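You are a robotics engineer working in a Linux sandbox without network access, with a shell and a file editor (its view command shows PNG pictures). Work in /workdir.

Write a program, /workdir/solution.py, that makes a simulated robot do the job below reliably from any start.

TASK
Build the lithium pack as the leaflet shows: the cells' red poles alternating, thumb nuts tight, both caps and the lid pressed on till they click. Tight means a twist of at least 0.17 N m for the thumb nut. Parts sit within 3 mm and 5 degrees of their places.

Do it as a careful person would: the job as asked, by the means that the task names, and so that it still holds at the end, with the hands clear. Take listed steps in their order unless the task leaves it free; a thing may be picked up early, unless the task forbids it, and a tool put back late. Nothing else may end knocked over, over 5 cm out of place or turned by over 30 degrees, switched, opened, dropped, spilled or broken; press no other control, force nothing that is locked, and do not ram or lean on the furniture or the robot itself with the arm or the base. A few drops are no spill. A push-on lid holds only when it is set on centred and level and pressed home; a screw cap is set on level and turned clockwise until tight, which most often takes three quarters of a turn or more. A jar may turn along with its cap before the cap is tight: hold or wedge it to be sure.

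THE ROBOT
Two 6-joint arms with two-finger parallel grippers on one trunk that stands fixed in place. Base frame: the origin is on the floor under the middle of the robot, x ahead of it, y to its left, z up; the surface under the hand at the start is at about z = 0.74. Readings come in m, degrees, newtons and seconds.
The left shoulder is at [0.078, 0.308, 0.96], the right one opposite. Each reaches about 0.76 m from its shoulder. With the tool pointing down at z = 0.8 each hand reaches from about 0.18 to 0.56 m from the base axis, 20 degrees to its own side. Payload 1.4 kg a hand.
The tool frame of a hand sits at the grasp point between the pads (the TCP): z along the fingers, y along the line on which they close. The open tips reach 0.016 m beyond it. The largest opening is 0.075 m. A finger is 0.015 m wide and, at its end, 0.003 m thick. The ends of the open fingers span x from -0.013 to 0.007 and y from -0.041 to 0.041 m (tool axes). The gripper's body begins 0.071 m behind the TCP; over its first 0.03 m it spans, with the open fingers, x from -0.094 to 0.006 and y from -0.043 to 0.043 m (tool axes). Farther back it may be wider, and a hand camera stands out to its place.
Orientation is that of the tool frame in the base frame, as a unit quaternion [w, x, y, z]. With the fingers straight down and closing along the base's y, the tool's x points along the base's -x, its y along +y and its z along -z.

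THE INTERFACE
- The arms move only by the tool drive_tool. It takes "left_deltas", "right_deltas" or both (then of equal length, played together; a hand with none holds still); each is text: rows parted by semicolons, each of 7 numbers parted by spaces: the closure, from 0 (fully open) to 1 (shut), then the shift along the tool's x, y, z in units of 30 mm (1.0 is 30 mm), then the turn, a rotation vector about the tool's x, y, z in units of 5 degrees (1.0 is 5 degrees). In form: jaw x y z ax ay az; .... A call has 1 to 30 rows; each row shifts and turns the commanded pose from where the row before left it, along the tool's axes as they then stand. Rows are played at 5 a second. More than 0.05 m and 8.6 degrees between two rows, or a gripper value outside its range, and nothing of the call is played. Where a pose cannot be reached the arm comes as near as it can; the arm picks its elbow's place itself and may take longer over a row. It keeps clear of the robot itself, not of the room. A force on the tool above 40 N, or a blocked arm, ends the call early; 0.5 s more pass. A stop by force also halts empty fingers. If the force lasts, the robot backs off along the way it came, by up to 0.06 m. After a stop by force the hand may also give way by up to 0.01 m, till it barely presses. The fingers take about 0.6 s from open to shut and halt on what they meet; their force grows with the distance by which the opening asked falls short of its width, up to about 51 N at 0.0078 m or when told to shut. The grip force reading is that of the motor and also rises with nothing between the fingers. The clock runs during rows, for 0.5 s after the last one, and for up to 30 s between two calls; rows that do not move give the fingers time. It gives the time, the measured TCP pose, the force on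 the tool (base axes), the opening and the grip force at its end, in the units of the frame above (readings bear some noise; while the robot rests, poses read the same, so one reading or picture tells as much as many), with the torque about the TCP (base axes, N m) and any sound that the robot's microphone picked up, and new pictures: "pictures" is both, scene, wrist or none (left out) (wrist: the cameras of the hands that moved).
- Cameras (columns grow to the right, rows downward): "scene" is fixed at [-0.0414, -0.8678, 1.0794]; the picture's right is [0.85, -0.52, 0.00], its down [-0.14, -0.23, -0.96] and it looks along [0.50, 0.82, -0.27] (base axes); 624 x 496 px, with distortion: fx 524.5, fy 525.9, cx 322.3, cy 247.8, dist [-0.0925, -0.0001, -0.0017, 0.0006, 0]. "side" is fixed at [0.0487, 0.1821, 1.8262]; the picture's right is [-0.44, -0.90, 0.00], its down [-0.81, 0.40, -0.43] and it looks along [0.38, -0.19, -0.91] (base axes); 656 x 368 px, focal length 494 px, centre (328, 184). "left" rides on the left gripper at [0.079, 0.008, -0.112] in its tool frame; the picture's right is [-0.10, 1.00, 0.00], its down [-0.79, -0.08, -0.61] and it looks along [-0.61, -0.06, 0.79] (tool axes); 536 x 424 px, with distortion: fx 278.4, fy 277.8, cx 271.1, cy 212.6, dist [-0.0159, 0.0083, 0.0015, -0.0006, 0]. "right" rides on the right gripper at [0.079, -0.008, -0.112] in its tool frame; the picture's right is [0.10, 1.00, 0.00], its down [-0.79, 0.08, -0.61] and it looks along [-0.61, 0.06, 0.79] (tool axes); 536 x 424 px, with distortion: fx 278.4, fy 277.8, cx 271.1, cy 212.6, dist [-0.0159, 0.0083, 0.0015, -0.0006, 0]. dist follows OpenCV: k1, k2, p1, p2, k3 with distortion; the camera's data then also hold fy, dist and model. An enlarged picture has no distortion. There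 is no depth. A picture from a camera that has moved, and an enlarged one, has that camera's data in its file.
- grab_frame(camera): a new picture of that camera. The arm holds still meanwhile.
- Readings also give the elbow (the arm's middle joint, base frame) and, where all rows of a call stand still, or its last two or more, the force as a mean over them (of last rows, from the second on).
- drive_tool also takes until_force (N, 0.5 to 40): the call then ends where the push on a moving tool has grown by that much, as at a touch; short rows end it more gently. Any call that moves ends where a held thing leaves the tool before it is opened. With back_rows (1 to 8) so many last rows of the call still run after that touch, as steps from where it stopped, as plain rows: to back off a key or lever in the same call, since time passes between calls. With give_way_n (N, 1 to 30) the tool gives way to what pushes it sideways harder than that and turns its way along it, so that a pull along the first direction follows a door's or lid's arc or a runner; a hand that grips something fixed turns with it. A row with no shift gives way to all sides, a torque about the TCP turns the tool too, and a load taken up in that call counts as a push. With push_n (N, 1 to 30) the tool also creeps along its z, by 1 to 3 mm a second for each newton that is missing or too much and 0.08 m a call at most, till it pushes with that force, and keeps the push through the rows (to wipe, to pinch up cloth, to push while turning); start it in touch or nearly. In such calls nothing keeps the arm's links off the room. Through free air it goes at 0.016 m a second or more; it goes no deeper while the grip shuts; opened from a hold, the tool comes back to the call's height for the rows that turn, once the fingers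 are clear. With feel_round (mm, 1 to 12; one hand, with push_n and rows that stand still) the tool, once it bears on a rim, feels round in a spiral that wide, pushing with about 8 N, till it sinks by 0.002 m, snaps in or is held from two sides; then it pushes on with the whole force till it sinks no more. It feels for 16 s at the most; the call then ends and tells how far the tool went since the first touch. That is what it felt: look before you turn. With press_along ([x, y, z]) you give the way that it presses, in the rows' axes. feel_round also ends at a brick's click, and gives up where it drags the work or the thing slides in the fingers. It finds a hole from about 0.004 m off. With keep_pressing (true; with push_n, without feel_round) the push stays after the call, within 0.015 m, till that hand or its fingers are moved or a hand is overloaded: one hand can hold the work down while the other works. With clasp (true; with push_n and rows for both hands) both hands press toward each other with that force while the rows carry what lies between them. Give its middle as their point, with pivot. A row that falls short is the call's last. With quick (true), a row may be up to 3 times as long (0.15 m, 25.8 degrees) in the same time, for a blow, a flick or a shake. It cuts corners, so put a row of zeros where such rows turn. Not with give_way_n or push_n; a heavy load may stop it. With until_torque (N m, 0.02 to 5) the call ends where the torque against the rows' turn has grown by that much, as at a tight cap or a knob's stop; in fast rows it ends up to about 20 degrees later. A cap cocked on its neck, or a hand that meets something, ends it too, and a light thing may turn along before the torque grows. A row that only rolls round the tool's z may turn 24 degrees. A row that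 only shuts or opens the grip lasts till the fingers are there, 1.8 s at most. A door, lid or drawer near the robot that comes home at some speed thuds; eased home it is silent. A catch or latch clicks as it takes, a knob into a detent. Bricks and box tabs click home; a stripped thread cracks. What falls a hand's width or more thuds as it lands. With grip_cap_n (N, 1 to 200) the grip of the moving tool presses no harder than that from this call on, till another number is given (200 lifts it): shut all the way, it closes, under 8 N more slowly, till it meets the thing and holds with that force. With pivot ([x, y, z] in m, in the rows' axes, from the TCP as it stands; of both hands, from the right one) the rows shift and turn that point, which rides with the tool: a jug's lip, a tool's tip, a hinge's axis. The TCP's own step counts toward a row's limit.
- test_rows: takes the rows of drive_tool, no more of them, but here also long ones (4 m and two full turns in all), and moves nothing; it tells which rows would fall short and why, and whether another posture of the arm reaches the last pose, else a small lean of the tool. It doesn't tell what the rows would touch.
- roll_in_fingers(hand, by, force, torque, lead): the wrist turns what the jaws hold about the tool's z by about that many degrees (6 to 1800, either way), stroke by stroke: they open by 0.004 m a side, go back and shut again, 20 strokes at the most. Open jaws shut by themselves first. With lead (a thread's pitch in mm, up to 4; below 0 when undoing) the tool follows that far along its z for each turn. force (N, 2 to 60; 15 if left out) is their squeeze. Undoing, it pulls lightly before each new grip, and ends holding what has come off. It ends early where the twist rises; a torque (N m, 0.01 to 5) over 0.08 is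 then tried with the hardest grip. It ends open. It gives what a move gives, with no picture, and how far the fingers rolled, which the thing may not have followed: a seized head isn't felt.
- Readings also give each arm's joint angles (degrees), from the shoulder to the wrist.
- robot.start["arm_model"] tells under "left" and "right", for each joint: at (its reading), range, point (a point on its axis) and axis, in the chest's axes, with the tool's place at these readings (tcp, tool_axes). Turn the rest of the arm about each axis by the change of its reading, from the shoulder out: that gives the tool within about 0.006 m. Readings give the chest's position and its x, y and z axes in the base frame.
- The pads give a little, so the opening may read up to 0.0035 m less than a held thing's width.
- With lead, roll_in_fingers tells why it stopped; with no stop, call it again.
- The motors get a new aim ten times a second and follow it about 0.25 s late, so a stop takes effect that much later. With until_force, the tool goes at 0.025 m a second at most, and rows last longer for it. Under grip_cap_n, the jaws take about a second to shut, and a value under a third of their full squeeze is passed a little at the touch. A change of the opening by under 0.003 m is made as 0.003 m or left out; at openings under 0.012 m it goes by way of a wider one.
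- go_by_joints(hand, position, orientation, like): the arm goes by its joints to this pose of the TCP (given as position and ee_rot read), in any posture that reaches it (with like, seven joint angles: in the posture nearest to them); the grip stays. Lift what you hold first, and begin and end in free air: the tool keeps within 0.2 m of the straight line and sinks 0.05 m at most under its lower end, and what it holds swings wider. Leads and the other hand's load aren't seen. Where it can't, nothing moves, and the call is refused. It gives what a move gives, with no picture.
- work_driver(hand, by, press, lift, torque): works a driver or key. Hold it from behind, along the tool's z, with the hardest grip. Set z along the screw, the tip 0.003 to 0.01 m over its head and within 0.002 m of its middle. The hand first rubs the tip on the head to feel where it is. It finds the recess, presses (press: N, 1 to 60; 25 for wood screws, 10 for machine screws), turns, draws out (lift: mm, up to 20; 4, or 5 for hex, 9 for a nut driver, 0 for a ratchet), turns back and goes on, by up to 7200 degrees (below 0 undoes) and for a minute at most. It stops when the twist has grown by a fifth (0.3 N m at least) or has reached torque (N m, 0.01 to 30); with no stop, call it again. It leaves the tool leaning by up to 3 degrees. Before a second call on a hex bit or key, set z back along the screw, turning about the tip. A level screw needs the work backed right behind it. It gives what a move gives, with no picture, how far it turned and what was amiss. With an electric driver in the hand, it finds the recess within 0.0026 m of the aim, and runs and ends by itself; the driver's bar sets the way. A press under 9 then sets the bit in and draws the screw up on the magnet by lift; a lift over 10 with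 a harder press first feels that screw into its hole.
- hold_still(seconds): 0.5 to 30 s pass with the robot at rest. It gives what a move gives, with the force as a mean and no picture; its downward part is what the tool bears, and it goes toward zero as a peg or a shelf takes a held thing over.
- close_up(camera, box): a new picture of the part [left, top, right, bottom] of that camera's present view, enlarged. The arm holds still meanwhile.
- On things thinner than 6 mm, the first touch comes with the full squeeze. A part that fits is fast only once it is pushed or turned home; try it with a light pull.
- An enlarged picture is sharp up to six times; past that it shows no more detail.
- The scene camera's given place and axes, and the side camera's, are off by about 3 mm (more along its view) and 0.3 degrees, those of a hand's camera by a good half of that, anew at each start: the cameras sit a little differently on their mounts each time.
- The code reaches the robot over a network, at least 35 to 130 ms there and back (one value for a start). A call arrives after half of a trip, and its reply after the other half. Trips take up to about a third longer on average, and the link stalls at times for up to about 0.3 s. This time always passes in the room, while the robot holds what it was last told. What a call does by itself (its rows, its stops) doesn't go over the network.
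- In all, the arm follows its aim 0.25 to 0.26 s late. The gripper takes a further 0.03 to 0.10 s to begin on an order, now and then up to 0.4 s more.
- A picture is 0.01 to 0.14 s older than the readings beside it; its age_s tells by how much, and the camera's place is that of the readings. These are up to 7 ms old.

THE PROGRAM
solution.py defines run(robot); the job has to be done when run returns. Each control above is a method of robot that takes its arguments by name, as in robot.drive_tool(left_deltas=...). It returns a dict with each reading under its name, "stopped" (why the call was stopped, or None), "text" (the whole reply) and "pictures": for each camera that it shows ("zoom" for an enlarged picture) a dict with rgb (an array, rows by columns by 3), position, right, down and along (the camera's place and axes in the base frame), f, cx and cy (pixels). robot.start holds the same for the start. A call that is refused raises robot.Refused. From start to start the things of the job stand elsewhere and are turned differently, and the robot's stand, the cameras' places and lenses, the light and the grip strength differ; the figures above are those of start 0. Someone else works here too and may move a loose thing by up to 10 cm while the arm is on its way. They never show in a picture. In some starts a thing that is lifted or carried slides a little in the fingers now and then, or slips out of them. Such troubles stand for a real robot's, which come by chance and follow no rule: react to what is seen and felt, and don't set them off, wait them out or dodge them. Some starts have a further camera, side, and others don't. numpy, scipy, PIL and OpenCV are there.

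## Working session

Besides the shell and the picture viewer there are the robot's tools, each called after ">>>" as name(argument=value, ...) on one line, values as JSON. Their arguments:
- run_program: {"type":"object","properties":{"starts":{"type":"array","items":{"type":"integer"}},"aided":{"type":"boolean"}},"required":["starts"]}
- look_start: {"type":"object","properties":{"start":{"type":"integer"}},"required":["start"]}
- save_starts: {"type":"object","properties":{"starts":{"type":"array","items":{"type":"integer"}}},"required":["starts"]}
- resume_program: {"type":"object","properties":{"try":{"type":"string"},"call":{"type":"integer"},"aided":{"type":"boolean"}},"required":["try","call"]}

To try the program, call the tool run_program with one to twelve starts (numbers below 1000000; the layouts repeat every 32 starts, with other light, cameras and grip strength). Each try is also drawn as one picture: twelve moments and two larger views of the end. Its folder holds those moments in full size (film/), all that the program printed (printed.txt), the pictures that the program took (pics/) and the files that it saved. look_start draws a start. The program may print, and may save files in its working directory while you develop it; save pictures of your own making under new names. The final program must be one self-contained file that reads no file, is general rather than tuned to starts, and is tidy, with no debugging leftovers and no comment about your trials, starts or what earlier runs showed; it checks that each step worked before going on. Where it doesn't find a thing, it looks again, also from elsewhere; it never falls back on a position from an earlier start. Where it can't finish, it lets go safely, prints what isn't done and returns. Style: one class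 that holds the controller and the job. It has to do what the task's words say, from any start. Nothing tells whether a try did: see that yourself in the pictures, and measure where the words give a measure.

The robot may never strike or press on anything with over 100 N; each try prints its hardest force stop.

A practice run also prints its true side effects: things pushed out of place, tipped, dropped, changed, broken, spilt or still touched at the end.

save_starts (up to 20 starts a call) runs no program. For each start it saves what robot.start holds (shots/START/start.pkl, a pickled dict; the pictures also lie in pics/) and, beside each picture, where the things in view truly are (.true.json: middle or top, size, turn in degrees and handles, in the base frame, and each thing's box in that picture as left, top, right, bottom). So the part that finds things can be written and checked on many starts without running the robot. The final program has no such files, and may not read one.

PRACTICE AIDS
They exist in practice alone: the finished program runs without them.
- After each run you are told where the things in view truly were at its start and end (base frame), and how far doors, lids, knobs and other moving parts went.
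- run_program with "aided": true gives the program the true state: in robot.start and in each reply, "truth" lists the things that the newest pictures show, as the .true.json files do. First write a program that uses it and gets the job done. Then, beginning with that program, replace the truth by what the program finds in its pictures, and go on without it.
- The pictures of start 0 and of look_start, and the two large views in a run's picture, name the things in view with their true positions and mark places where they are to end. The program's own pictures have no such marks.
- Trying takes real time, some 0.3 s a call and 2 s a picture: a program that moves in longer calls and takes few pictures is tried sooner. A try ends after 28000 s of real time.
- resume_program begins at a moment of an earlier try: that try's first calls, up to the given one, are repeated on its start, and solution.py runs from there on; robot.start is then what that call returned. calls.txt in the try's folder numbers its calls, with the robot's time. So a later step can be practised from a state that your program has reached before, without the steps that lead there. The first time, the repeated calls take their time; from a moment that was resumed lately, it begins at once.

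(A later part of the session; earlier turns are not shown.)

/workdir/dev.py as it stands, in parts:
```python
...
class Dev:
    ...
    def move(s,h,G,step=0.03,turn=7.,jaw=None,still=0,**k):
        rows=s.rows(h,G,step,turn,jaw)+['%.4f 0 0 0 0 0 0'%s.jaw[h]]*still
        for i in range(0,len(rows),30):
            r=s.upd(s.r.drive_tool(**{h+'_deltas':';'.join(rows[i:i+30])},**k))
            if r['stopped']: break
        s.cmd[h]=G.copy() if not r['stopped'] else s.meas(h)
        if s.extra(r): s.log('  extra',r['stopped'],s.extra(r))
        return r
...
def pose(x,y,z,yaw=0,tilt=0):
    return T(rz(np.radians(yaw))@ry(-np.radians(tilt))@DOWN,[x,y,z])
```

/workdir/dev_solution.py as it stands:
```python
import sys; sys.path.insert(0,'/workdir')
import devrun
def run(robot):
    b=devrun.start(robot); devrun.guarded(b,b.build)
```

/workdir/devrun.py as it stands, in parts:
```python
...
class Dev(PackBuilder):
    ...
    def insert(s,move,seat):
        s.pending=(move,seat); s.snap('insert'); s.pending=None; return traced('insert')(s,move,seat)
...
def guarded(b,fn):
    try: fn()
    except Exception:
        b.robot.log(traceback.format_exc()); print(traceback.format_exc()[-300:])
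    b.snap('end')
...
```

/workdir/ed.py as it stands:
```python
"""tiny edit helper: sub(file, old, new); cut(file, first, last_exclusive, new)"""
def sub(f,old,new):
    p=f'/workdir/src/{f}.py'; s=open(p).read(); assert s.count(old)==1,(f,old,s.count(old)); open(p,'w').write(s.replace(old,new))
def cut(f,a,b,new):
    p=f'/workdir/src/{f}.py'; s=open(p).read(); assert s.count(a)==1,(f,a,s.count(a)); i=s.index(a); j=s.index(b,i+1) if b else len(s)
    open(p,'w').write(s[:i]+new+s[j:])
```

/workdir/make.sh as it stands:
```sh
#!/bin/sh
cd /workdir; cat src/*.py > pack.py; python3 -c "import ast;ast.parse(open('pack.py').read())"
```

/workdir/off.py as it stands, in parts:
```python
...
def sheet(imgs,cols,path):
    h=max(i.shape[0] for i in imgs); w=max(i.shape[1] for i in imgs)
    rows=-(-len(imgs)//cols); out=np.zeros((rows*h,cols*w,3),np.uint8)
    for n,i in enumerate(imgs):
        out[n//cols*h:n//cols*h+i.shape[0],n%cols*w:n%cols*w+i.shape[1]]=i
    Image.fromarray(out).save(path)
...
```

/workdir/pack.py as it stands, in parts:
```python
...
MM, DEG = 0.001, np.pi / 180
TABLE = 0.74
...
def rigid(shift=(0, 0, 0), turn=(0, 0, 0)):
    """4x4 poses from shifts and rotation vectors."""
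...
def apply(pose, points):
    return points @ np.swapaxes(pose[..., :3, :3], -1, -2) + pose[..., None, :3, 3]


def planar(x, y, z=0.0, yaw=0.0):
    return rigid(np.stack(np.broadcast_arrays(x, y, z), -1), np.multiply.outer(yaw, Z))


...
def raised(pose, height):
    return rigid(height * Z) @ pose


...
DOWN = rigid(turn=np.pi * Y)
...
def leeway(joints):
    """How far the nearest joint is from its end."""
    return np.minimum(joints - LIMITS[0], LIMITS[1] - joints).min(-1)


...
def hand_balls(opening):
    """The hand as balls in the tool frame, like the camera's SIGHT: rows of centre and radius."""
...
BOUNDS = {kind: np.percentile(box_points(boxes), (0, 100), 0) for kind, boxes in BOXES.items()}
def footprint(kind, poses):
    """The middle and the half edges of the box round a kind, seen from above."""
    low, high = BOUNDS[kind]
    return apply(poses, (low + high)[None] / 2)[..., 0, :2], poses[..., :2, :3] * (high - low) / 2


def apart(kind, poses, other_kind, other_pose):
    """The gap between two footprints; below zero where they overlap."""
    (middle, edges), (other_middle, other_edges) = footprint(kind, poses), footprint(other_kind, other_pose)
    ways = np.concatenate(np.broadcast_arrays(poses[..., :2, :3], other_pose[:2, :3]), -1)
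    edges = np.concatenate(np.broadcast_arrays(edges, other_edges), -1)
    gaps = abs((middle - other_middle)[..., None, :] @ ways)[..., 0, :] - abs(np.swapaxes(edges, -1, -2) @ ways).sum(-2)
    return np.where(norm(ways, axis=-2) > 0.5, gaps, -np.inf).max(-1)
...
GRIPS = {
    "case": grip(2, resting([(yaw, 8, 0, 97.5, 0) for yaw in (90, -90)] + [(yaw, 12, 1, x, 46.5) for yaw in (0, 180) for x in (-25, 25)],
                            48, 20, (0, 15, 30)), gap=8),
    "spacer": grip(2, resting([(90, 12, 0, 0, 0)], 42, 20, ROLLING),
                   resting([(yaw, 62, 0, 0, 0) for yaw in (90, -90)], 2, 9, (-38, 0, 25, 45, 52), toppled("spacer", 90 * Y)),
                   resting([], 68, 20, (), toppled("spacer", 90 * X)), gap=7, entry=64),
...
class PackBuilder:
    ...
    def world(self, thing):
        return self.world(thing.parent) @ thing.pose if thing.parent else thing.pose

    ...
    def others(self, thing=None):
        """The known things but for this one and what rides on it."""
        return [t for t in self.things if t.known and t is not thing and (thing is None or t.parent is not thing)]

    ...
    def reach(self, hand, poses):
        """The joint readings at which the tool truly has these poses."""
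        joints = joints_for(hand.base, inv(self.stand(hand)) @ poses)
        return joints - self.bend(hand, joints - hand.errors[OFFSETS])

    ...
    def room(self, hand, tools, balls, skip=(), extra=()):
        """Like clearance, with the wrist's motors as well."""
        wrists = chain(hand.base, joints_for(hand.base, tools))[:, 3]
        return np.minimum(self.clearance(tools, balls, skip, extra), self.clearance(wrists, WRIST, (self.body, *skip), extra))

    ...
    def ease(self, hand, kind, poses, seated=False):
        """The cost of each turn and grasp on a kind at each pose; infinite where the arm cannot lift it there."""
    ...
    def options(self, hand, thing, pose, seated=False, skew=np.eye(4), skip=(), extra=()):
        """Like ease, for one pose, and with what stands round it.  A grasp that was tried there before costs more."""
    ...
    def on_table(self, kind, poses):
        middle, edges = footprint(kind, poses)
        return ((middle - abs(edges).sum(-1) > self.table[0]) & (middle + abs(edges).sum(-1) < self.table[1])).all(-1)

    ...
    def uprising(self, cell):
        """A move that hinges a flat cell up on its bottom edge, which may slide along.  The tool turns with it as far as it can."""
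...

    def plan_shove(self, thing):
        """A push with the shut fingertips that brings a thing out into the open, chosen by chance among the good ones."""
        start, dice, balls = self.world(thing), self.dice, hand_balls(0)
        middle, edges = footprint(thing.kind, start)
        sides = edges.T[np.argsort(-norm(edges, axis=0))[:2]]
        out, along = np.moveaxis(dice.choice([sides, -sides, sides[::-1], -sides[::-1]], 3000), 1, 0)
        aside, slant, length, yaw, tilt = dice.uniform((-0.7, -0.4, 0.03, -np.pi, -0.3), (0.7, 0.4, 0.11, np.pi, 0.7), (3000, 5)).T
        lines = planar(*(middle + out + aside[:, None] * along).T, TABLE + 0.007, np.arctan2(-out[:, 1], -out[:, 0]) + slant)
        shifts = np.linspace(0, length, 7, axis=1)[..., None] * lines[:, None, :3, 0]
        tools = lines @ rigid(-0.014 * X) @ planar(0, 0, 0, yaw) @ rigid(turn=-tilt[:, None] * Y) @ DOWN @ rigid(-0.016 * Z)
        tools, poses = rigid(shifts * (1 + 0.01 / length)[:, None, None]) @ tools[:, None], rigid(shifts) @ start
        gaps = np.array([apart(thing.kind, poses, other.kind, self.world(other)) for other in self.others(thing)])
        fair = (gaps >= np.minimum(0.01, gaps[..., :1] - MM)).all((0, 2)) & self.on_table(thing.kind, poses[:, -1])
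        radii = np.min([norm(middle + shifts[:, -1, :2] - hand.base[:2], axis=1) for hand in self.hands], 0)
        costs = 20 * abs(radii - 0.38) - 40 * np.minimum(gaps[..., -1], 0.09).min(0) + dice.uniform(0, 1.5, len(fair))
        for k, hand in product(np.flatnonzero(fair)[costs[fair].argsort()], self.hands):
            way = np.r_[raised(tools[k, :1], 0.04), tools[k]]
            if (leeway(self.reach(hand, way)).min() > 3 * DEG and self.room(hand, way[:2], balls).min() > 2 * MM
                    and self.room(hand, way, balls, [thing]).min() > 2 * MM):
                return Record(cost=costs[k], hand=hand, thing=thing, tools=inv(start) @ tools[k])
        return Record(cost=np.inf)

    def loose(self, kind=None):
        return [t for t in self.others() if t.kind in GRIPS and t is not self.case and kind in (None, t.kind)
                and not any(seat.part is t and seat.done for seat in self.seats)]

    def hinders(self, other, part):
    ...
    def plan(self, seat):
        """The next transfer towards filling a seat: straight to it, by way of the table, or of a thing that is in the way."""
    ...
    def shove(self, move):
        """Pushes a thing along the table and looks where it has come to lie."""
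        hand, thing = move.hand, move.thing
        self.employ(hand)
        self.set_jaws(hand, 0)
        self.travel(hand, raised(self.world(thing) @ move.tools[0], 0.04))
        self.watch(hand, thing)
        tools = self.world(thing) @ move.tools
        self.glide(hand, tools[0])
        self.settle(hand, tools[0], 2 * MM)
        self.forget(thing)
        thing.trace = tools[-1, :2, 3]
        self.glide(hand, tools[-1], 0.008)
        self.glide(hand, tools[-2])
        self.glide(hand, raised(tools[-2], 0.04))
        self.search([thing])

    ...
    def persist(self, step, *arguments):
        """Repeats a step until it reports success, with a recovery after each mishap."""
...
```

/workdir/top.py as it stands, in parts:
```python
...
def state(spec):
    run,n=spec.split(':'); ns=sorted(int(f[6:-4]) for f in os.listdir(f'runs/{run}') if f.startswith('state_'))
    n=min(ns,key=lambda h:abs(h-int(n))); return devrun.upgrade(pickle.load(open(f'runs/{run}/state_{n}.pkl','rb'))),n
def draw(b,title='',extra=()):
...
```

```bash
cd /workdir && cat > t56.py <<'EOF'
from off import *
import top
ims=[]
for n in (333,351,367,409,480,550):
    b,n=top.state(f'033_start11:{n}'); c=b.things[5]; g=GRIPS['cell']
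    ims.append(top.draw(b,str(n)))
    print(n,np.round(c.pose[:3,3],3).tolist(),'axis',np.round(c.pose[:3,2],2).tolist(),b.uprising(c).cost)
    for h in b.hands:
        e=b.ease(h,'cell',c.pose)[0]; o=b.options(h,c,c.pose)[0]
        print('   ',h.name,[(int(k),round(e[k],1),round(o[k],1)) for k in np.flatnonzero(np.isfinite(e))])
sheet(ims,2,'tmp/a.png')
EOF
python3 t56.py | sed 's/np.float64//g'; grep -h "take \[" runs/03[01]_start11/log.txt runs/032*/log.txt | grep cell | grep -E "g(6[0-9]|7[0-9])" | cut -c1-120 | head -20
```

```text
333 [0.271, 0.181, 0.758] axis [-0.18, 0.98, -0.0] inf
    left [(64, (0.0), (1.2)), (65, (0.4), (inf)), (66, (1.4), (inf))]
    right []
351 [0.274, 0.221, 0.758] axis [-0.27, 0.96, 0.0] inf
    left [(64, (0.0), (inf)), (65, (0.4), (inf)), (66, (1.4), (inf))]
    right []
367 [0.248, 0.217, 0.758] axis [-0.18, 0.98, 0.0] inf
    left [(64, (0.0), (inf)), (65, (0.4), (inf)), (66, (1.4), (inf))]
    right []
409 [0.265, 0.215, 0.758] axis [-0.54, 0.84, 0.0] inf
    left [(64, (0.9), (inf)), (65, (1.2), (inf)), (66, (1.4), (inf))]
    right []
482 [0.229, 0.264, 0.758] axis [0.46, -0.89, -0.0] 10.844485829206434
    left [(72, (0.0), (0.0)), (73, (0.4), (4.4)), (74, (1.4), (inf))]
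    right [(75, (2.6), (2.6))]
552 [0.267, 0.19, 0.758] axis [-0.74, 0.67, 0.0] inf
    left []
    right []
 270  353.2  take [left cell 5 tilt 90 g64 cost 5.0 skew [0. 0. 0.] spot [0.3, 0.21]]
 270  356.0  take [left cell 5 tilt 55 g66 cost 7.8 skew [0. 0. 0.] spot [0.315, 0.257]]
 707  907.2      take [left cell 4 tilt -42 g67 cost 12.7 skew [0. 0. 0.] spot [0.492, 0.344]]
 751  967.8      take [left cell 5 tilt -42 g67 cost 15.8 skew [0. 0. 0.] spot [0.399, 0.163]]
 765  989.1      take [left cell 5 tilt -42 g67 cost 9.0 skew [0. 0. 0.] spot [0.381, 0.222]]
```

View /workdir/tmp/a.png

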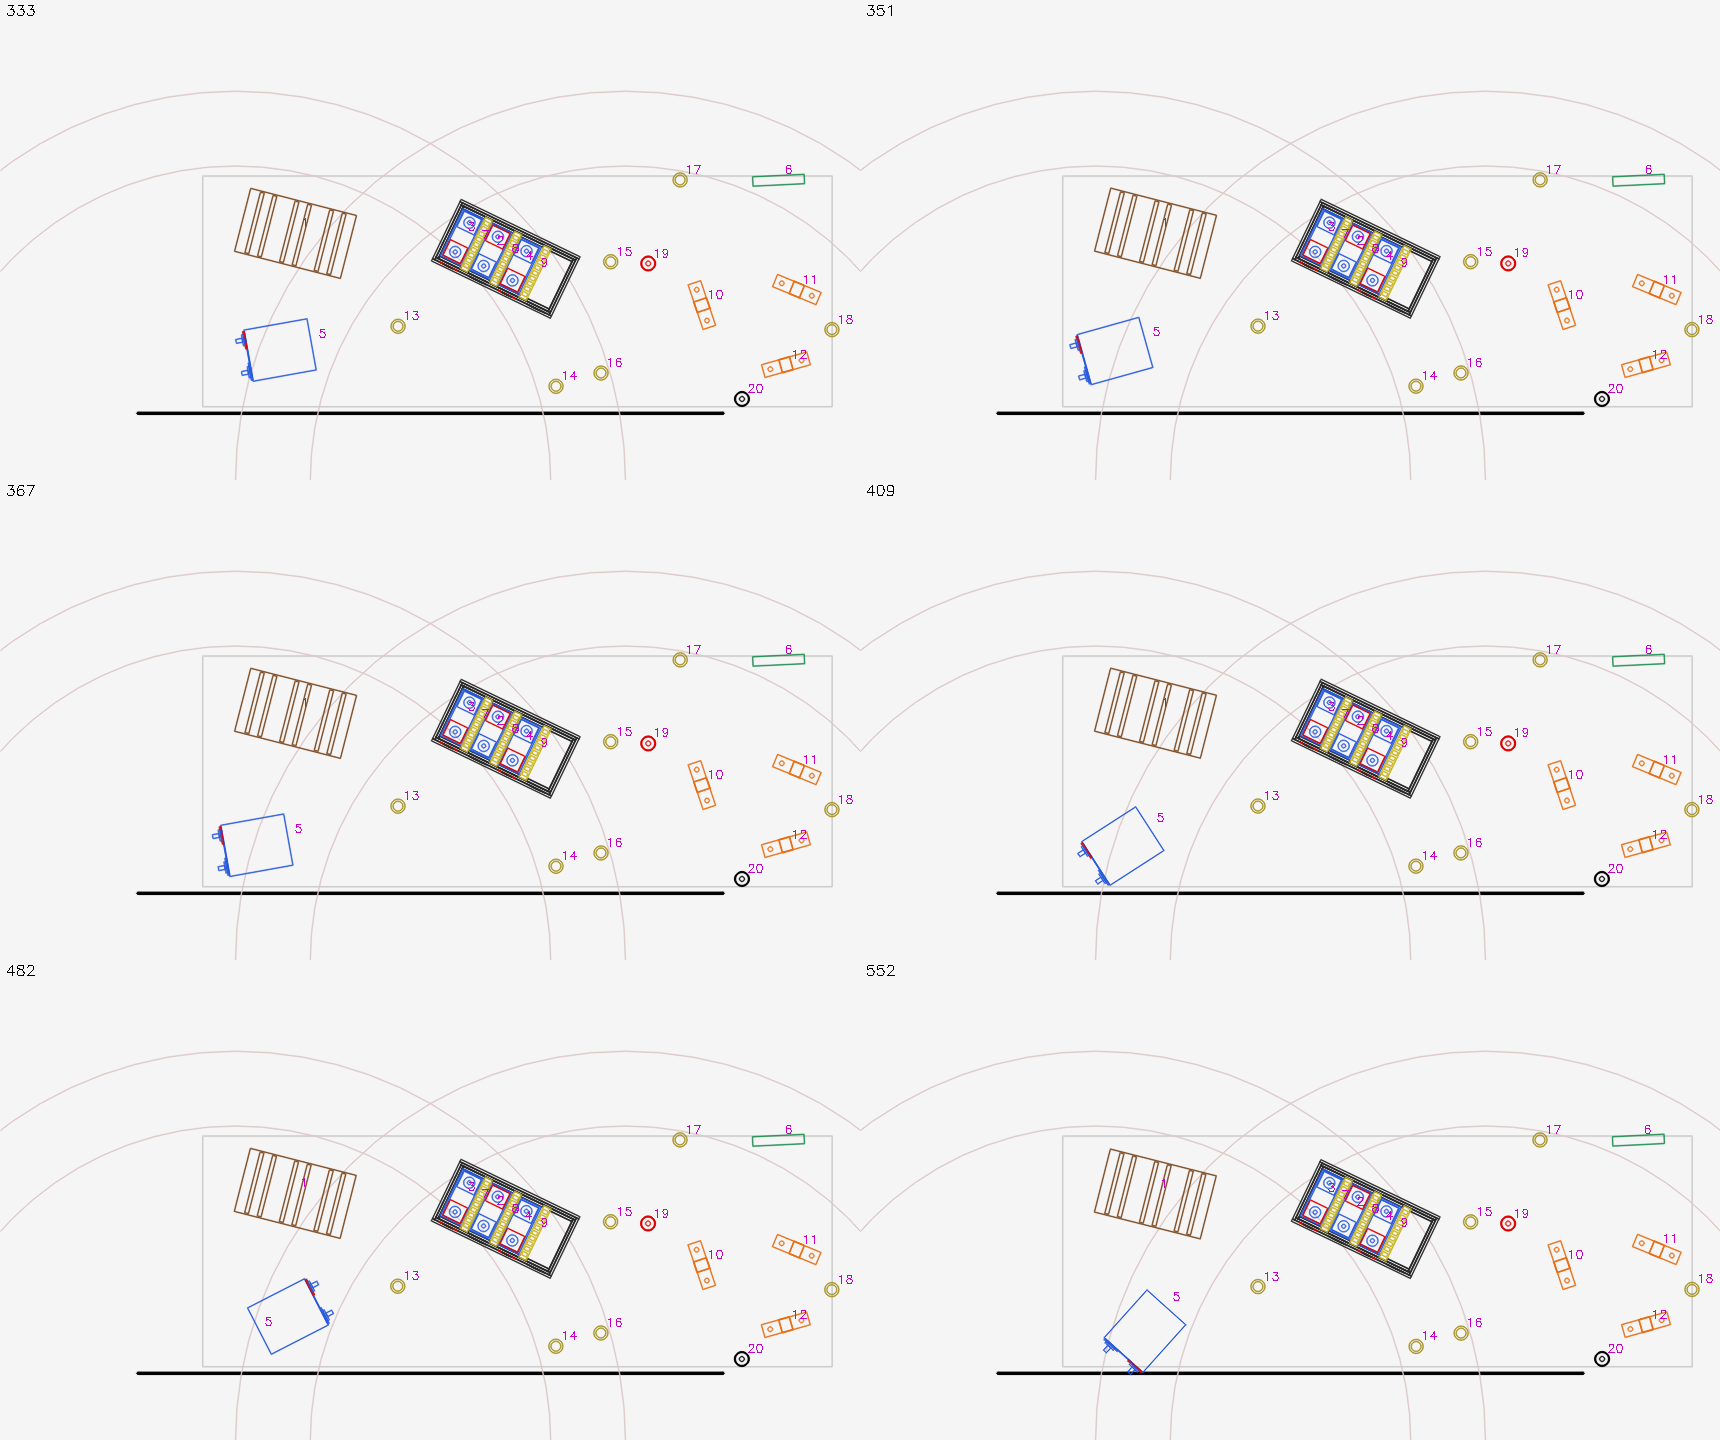

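```bash
cd /workdir && cat > t57.py <<'EOF'
from off import *
import top
from multiprocessing import Pool
b,n=top.state('033_start11:333'); c=b.things[5]; g=GRIPS['cell']
for t in b.things: t.known=t is c
def one(a):
    x,y,w=a; c.pose=planar(x,y,TABLE,w)@g.rests[2]; return np.isfinite(b.uprising(c).cost), np.isfinite([b.options(h,c,c.pose) for h in b.hands]).any()
if __name__=='__main__':
    print(g.rests[:,:3,2].round(1).tolist())
    W=np.arange(12)*30*DEG
    with Pool(2) as p:
        for x in (0.55,0.5,0.45,0.4,0.35,0.3,0.25):
            print(x,'  '.join(''.join('#' if u else '+' if o else '.' for u,o in p.map(one,[(x,y,w) for w in W])) for y in (0.4,0.3,0.2,0.1,0.0)),flush=True)
EOF
time python3 t57.py
```

```text
[[0.0, 0.0, 1.0], [0.0, -1.0, 0.0], [1.0, 0.0, 0.0], [0.0, -1.0, 0.0], [1.0, 0.0, 0.0]]
0.55 ...#######..  ...#######..  ...#######..  ...#####++..  ...+++++++..
0.5 ..##########  .###########  .##########.  ..#######+..  ...#######..
0.45 ############  ############  ############  ###########.  ..#########.
0.4 ######.#####  ######.#####  ######+#####  ######+#####  .#####.#####
0.35 ######..####  #####...####  #####..+####  ######.+####  ######.#####
0.3 #####...####  #####...####  #####...+###  #####...####  #####...####
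0.25 ####.....###  ####.....###  ####.....###  ####.....###  ####.....###
real	0m15.450s
user	0m27.178s
sys	0m0.154s
```

```bash
cd /workdir && cat > e16.py <<'EOF'
from ed import *
cut('75_plan','    def plan_shove(self, thing):','    def loose(self, kind=None):','''    def plan_shove(self, thing):
        """A push with the shut fingertips that brings a thing out into the open.  It swings away from the line of the push."""
        start, dice, balls = self.world(thing), self.dice, hand_balls(0)
        middle, edges = footprint(thing.kind, start)
        sides = edges.T[np.argsort(-norm(edges, axis=0))[:2]]
        out, along = np.moveaxis(dice.choice([sides, -sides, sides[::-1], -sides[::-1]], 4000), 1, 0)
        aside, slant, length, yaw, tilt = dice.uniform((-0.8, -0.5, 0.03, -np.pi, -0.3), (0.8, 0.5, 0.13, np.pi, 0.7), (4000, 5)).T[..., None]
        lines = planar(*(middle + out + aside * along).T[..., None], TABLE + 0.006, np.arctan2(-out[:, 1:], -out[:, :1]) + slant)
        ahead, abeam = (inv(lines) @ np.r_[middle, 0, 1]).T[:2, 0, :, None]
        ways, lever, bearing = length * np.linspace(0, 1, 7), np.hypot(ahead, abeam), np.arctan2(abeam, ahead)
        swings = 2 * np.arctan(np.tan(bearing / 2) * np.exp(ways * lever / (lever**2 + 0.3 * np.square(edges).sum()))) - bearing
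        poses = lines @ planar(ways, 0, 0, swings) @ inv(lines) @ start
        tools = lines @ planar(ways * (1 + 0.02 / length) - 0.014, 0, 0, yaw + 0 * ways) @ rigid(turn=-tilt[..., None] * Y) @ DOWN @ rigid(-0.016 * Z)
        gaps = np.array([apart(thing.kind, poses, other.kind, self.world(other)) for other in self.others(thing)])
        fair = (gaps >= np.minimum(0.01, gaps[..., :1] - MM)).all((0, 2)) & self.on_table(thing.kind, poses[:, -1]) & (abs(swings[:, -1]) < 1)
        costs = 20 * abs(footprint(thing.kind, poses[:, -1])[0][:, 0] - 0.42) - 40 * np.minimum(gaps[..., -1], 0.09).min(0) + dice.uniform(0, 2, 4000)
        moves = []
        for k, hand in product(np.flatnonzero(fair)[costs[fair].argsort()], self.hands):
            way = np.r_[raised(tools[k, :1], 0.04), tools[k]]
            if (len(moves) < 40 and leeway(self.reach(hand, way)).min() > 3 * DEG and self.room(hand, way[:2], balls).min() > 2 * MM
                    and self.room(hand, way, balls, [thing]).min() > 2 * MM):
                ends = [min(12, *(self.options(either, thing, pose).min() for either in self.hands)) for pose in poses[k, [4, 6]]]
                moves.append(Record(cost=costs[k] + np.mean(ends), hand=hand, thing=thing, spot=poses[k, -1], tools=inv(start) @ tools[k]))
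        return min(moves, key=by_cost, default=Record(cost=np.inf))

''')
sub('80_job','thing.trace = tools[-1, :2, 3]','thing.trace = move.spot[:2, 3]')
EOF
python3 e16.py; ./make.sh; cat > t50.py <<'EOF'
"""offline: shoves on stuck states (chains with the predicted outcome)"""
from off import *
import top
ims=[]
for spec,kind in [a.split(',') for a in sys.argv[1:]]:
    b,n=top.state(spec); seat=[s for s in b.seats if s.kind==kind and not s.done][0]; extra=[]
    part=b.loose(kind)[0]; p0=part.pose
    for o in b.loose(kind)[1:]: o.known=False
    for r in range(4):
        if b.plan(seat): print(spec,'plan ok after',r); break
        t0=time.time(); m=b.plan_shove(part); print(spec,part.name,np.round(part.pose[:3,3],3).tolist(),m.cost,'%.1fs'%(time.time()-t0))
        if not np.isfinite(m.cost): break
        T=part.pose@m.tools; extra+= [(kind,m.spot,'to%d'%r),('nut',planar(*T[0,:3,3]),'a'),('black cap',planar(*T[-1,:3,3]),'b')]; part.pose=m.spot
    part.pose=p0; ims.append(top.draw(b,spec,extra))
sheet(ims,2,'tmp/a.png')
EOF
python3 t50.py 032_start33:490,cell 032_start34:297,cell 032_start37:862,cell 033_start11:333,cell 033_start11:409,cell 033_start11:552,cell
```

```text
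032_start33:490 cell 3 [0.329, -0.071, 0.758] 13.513101830112863 2.5s
032_start33:490 cell 3 [0.367, -0.122, 0.758] 1.238309928405896 2.1s
032_start33:490 cell 3 [0.421, -0.116, 0.758] 8.954338054389817 0.6s
032_start33:490 cell 3 [0.372, -0.129, 0.758] 0.6317251196888758 2.0s
032_start34:297 cell 3 [0.415, 0.25, 0.759] 11.724978036581213 2.7s
032_start34:297 cell 3 [0.407, 0.322, 0.759] -1.703374515842209 1.4s
032_start34:297 cell 3 [0.393, 0.424, 0.759] -1.9881355378214256 1.2s
032_start34:297 plan ok after 3
032_start37:862 cell 2 [0.588, 0.071, 0.758] inf 0.9s
033_start11:333 cell 5 [0.271, 0.181, 0.758] -0.21066330253628876 1.3s
033_start11:333 plan ok after 1
033_start11:409 cell 5 [0.265, 0.215, 0.758] 0.40481277692638445 2.6s
033_start11:409 plan ok after 1
033_start11:552 cell 5 [0.267, 0.19, 0.758] 13.957902538018764 2.4s
033_start11:552 cell 5 [0.298, 0.235, 0.758] 11.98478753794098 2.7s
033_start11:552 cell 5 [0.31, 0.273, 0.758] 12.083049324831535 1.7s
033_start11:552 cell 5 [0.304, 0.247, 0.758] 12.338936298375826 1.9s
```

View /workdir/tmp/a.png

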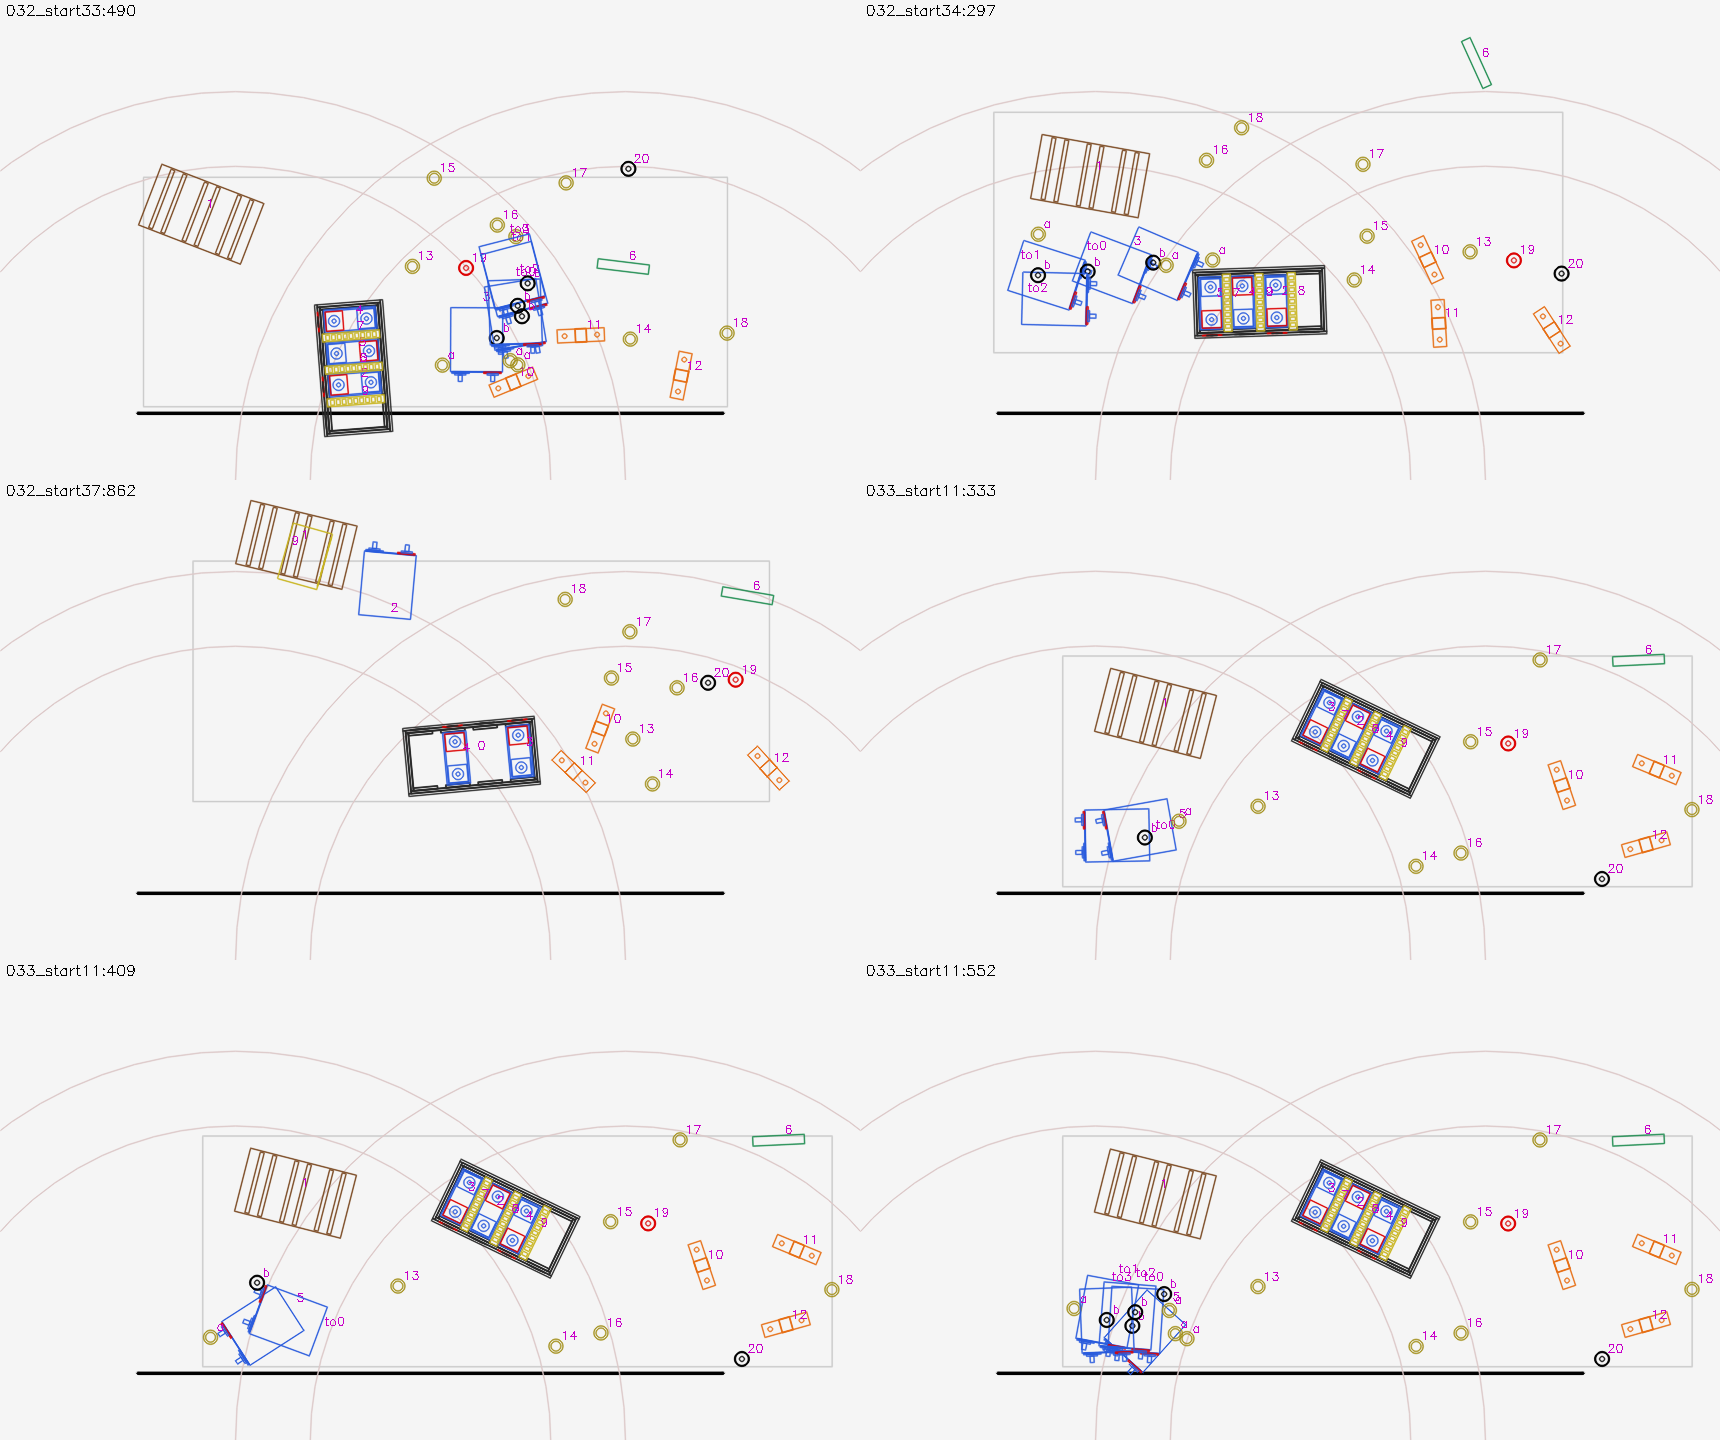

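```bash
cd /workdir && cat > e17.py <<'EOF'
from ed import *
sub('75_plan','''        costs = 20 * abs(footprint(thing.kind, poses[:, -1])[0][:, 0] - 0.42) - 40 * np.minimum(gaps[..., -1], 0.09).min(0) + dice.uniform(0, 2, 4000)
''','''        tops = apply(poses[:, -1], BOUNDS[thing.kind][1:] * Z)[:, 0]
        costs = 40 * abs(tops[:, 0] - 0.42) - 30 * np.minimum(gaps[..., -1], 0.09).min(0) + dice.uniform(0, 2, 4000)
''')
EOF
python3 e17.py; ./make.sh; python3 t50.py 032_start33:490,cell 032_start34:297,cell 033_start11:333,cell 033_start11:409,cell 033_start11:552,cell
cat > solution.py <<'EOF'
import sys; sys.path.insert(0,'/workdir')
import devrun
from devrun import *
def run(robot):
    b=devrun.start(robot,'/workdir/runs/033_start11/state_409.pkl')
    devrun.guarded(b,lambda:b.persist(b.fill,b.seats[6]))
EOF
```

```text
032_start33:490 cell 3 [0.329, -0.071, 0.758] 17.965357606495356 2.3s
032_start33:490 cell 3 [0.343, -0.061, 0.758] 16.14286050909851 1.5s
032_start33:490 cell 3 [0.281, -0.103, 0.758] 10.674171245380215 1.9s
032_start33:490 plan ok after 3
032_start34:297 cell 3 [0.415, 0.25, 0.759] 13.274363922439253 2.5s
032_start34:297 cell 3 [0.33, 0.264, 0.759] -0.6409085594756625 3.4s
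032_start34:297 plan ok after 2
033_start11:333 cell 5 [0.271, 0.181, 0.758] 3.0057667970411495 1.6s
033_start11:333 plan ok after 1
033_start11:409 cell 5 [0.265, 0.215, 0.758] 3.9327169021613293 2.6s
033_start11:409 plan ok after 1
033_start11:552 cell 5 [0.267, 0.19, 0.758] 20.726031822956877 2.4s
033_start11:552 cell 5 [0.298, 0.235, 0.758] 17.90268966027876 2.8s
033_start11:552 cell 5 [0.284, 0.321, 0.758] 17.68124374291524 2.2s
033_start11:552 cell 5 [0.248, 0.297, 0.758] 4.047496236422388 3.1s
```

>>> resume_program(try="033_start11", call=409)

```text
start 11: the program ran to its end; ended at 758 s after 97 calls; force stops 0; side effects: none; picture: runs/034_start11/film.png
truly, at the start (base frame, m): cell case middle [0.404, -0.115, 0.774], turned -116.0 degrees; lithium cell middle [0.198, 0.176, 0.798], turned 159.0 degrees; lithium cell middle [0.295, 0.229, 0.798], turned -17.0 degrees; lithium cell middle [0.399, 0.351, 0.798], turned -59.0 degrees; lithium cell middle [0.258, 0.072, 0.798], turned 135.0 degrees; air spacer middle [0.442, 0.258, 0.779], turned -101.0 degrees; air spacer middle [0.432, 0.204, 0.779], turned -101.0 degrees; air spacer middle [0.422, 0.15, 0.779], turned -101.0 degrees; bus bar middle [0.31, -0.413, 0.747], turned -177.0 degrees; bus bar middle [0.355, -0.562, 0.747], turned 67.0 degrees; bus bar middle [0.24, -0.546, 0.747], turned 105.0 degrees; thumb nut middle [0.348, 0.06, 0.752], turned -61.0 degrees; thumb nut middle [0.293, -0.617, 0.752], turned 25.0 degrees; thumb nut middle [0.398, -0.276, 0.752], turned 64.0 degrees; thumb nut middle [0.207, -0.192, 0.752], turned -143.0 degrees; thumb nut middle [0.228, -0.261, 0.752], turned -84.0 degrees
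truly, at the end (base frame, m): cell case middle [0.404, -0.115, 0.774], turned -116.0 degrees; lithium cell middle [0.372, -0.182, 0.803], turned 64.0 degrees; lithium cell middle [0.393, -0.136, 0.803], turned -116.0 degrees; lithium cell middle [0.436, -0.048, 0.803], turned -116.0 degrees; lithium cell middle [0.415, -0.092, 0.803], turned 64.0 degrees; air spacer middle [0.381, -0.16, 0.776], turned -116.0 degrees; air spacer middle [0.403, -0.115, 0.776], turned -116.0 degrees; air spacer middle [0.425, -0.07, 0.776], turned -116.0 degrees; bus bar middle [0.332, -0.416, 0.747], turned -162.0 degrees; bus bar middle [0.355, -0.562, 0.747], turned 67.0 degrees; bus bar middle [0.24, -0.546, 0.747], turned 105.0 degrees; thumb nut middle [0.3, 0.051, 0.752], turned -124.0 degrees; thumb nut middle [0.293, -0.617, 0.752], turned 25.0 degrees; thumb nut middle [0.398, -0.276, 0.752], turned 64.0 degrees; thumb nut middle [0.207, -0.192, 0.752], turned -143.0 degrees; thumb nut middle [0.228, -0.261, 0.752], turned -84.0 degrees
```

```bash
cd /workdir; grep -v -E "glide miss|travel|jaws|look |line_up" runs/034_start11/log.txt | cut -c1-170 | head -70
```

```text
 409  603.2  SNAP cell at (75, 0)
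 409  603.2  fill cell at (75, 0)
 409  603.2    SNAP case
 409  603.2    bring_case
 409  603.2    dislodge cell at (75, 0)
 409  603.2      forget cell 5
 409  603.2      search 
 409  603.2        look_at 
 413  615.6          forget cell 5
 413  615.6      shove [left cell 5 cost 5.0]
 418  629.2        forget cell 5
 421  635.9        search 
 421  635.9          look_at 
 425  643.4            forget cell 5
 425  643.4  SNAP cell at (75, 0)
 425  643.4  fill cell at (75, 0)
 425  643.4    stand_up [left cell 5 tilt 55 g66 cost 11.6 skew [0. 0. 0.] spot [0.266, 0.265]]
 425  643.4      take [left cell 5 tilt 55 g66 cost 11.6 skew [0. 0. 0.] spot [0.266, 0.265]]
 434  656.6      forget cell 5
 435  658.9      ! drive_tool {} stopped in row 9 (left hand): the held thing left the tool []
 435  658.9      TROUBLE stopped in row 9 (left hand): the held thing left the tool; the commanded pose is now the measured one
 435  658.9  recover
 436  659.9    search 
 436  659.9      look_at 
 436  659.9          anchor left
 441  667.2        forget cell 5
 441  667.2  SNAP cell at (75, 0)
 441  667.2  fill cell at (75, 0)
 441  667.2    stand_up [left cell 5 tilt 55 g66 cost 11.6 skew [0. 0. 0.] spot [0.267, 0.288]]
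 441  667.2      take [left cell 5 tilt 55 g66 cost 11.6 skew [0. 0. 0.] spot [0.267, 0.288]]
 449  679.5      forget cell 5
 450  685.7      bear left 0
 454  688.9      search 
 454  688.9        look_at 
 458  691.8          forget cell 5
 458  691.8  SNAP cell at (75, 0)
 458  691.8  fill cell at (75, 0)
 458  691.8    take [left cell 5 tilt 0 g31 cost 8.3 skew [0. 0. 0.] spot [0.226, 0.14]]
 466  703.1    lift left 0.039
 468  704.7    set_down [left cell 5 tilt 0 g31 cost 8.3 skew [0. 0. 0.] spot [0.226, 0.14]] False
 472  710.6      release left  
 472  710.6        bear left 0
 474  712.3      withdraw left cell 5
 476  713.9  SNAP cell at (75, 0)
 476  713.9  fill cell at (75, 0)
 476  713.9    take [right cell 5 tilt 10 g32 cost 2.1 skew [0. 0. 0.] spot None]
 486  732.2    lift right 0.039
 488  734.2    SNAP insert
 488  734.2    insert [right cell 5 tilt 10 g32 cost 2.1 skew [0. 0. 0.] spot None] cell at (75, 0)
 500  751.3      LANDED cell [-1.2  0.9 51.2] tilt 0.3 in
 501  753.0    SNAP fasten
 501  753.0    fasten right cell at (75, 0)
 501  753.0      bear right -3
 502  754.4      release right case 0
 502  754.4        bear right 0
 504  756.4      withdraw right cell 5
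 506  758.0      INSPECT cell at (75, 0) [ 1.2 -0.5  0. ] True True
 506  758.0  SNAP end
```

```bash
cd /workdir && cp dev_solution.py solution.py && cp -r src src_v4
```

```text
(no output)
```

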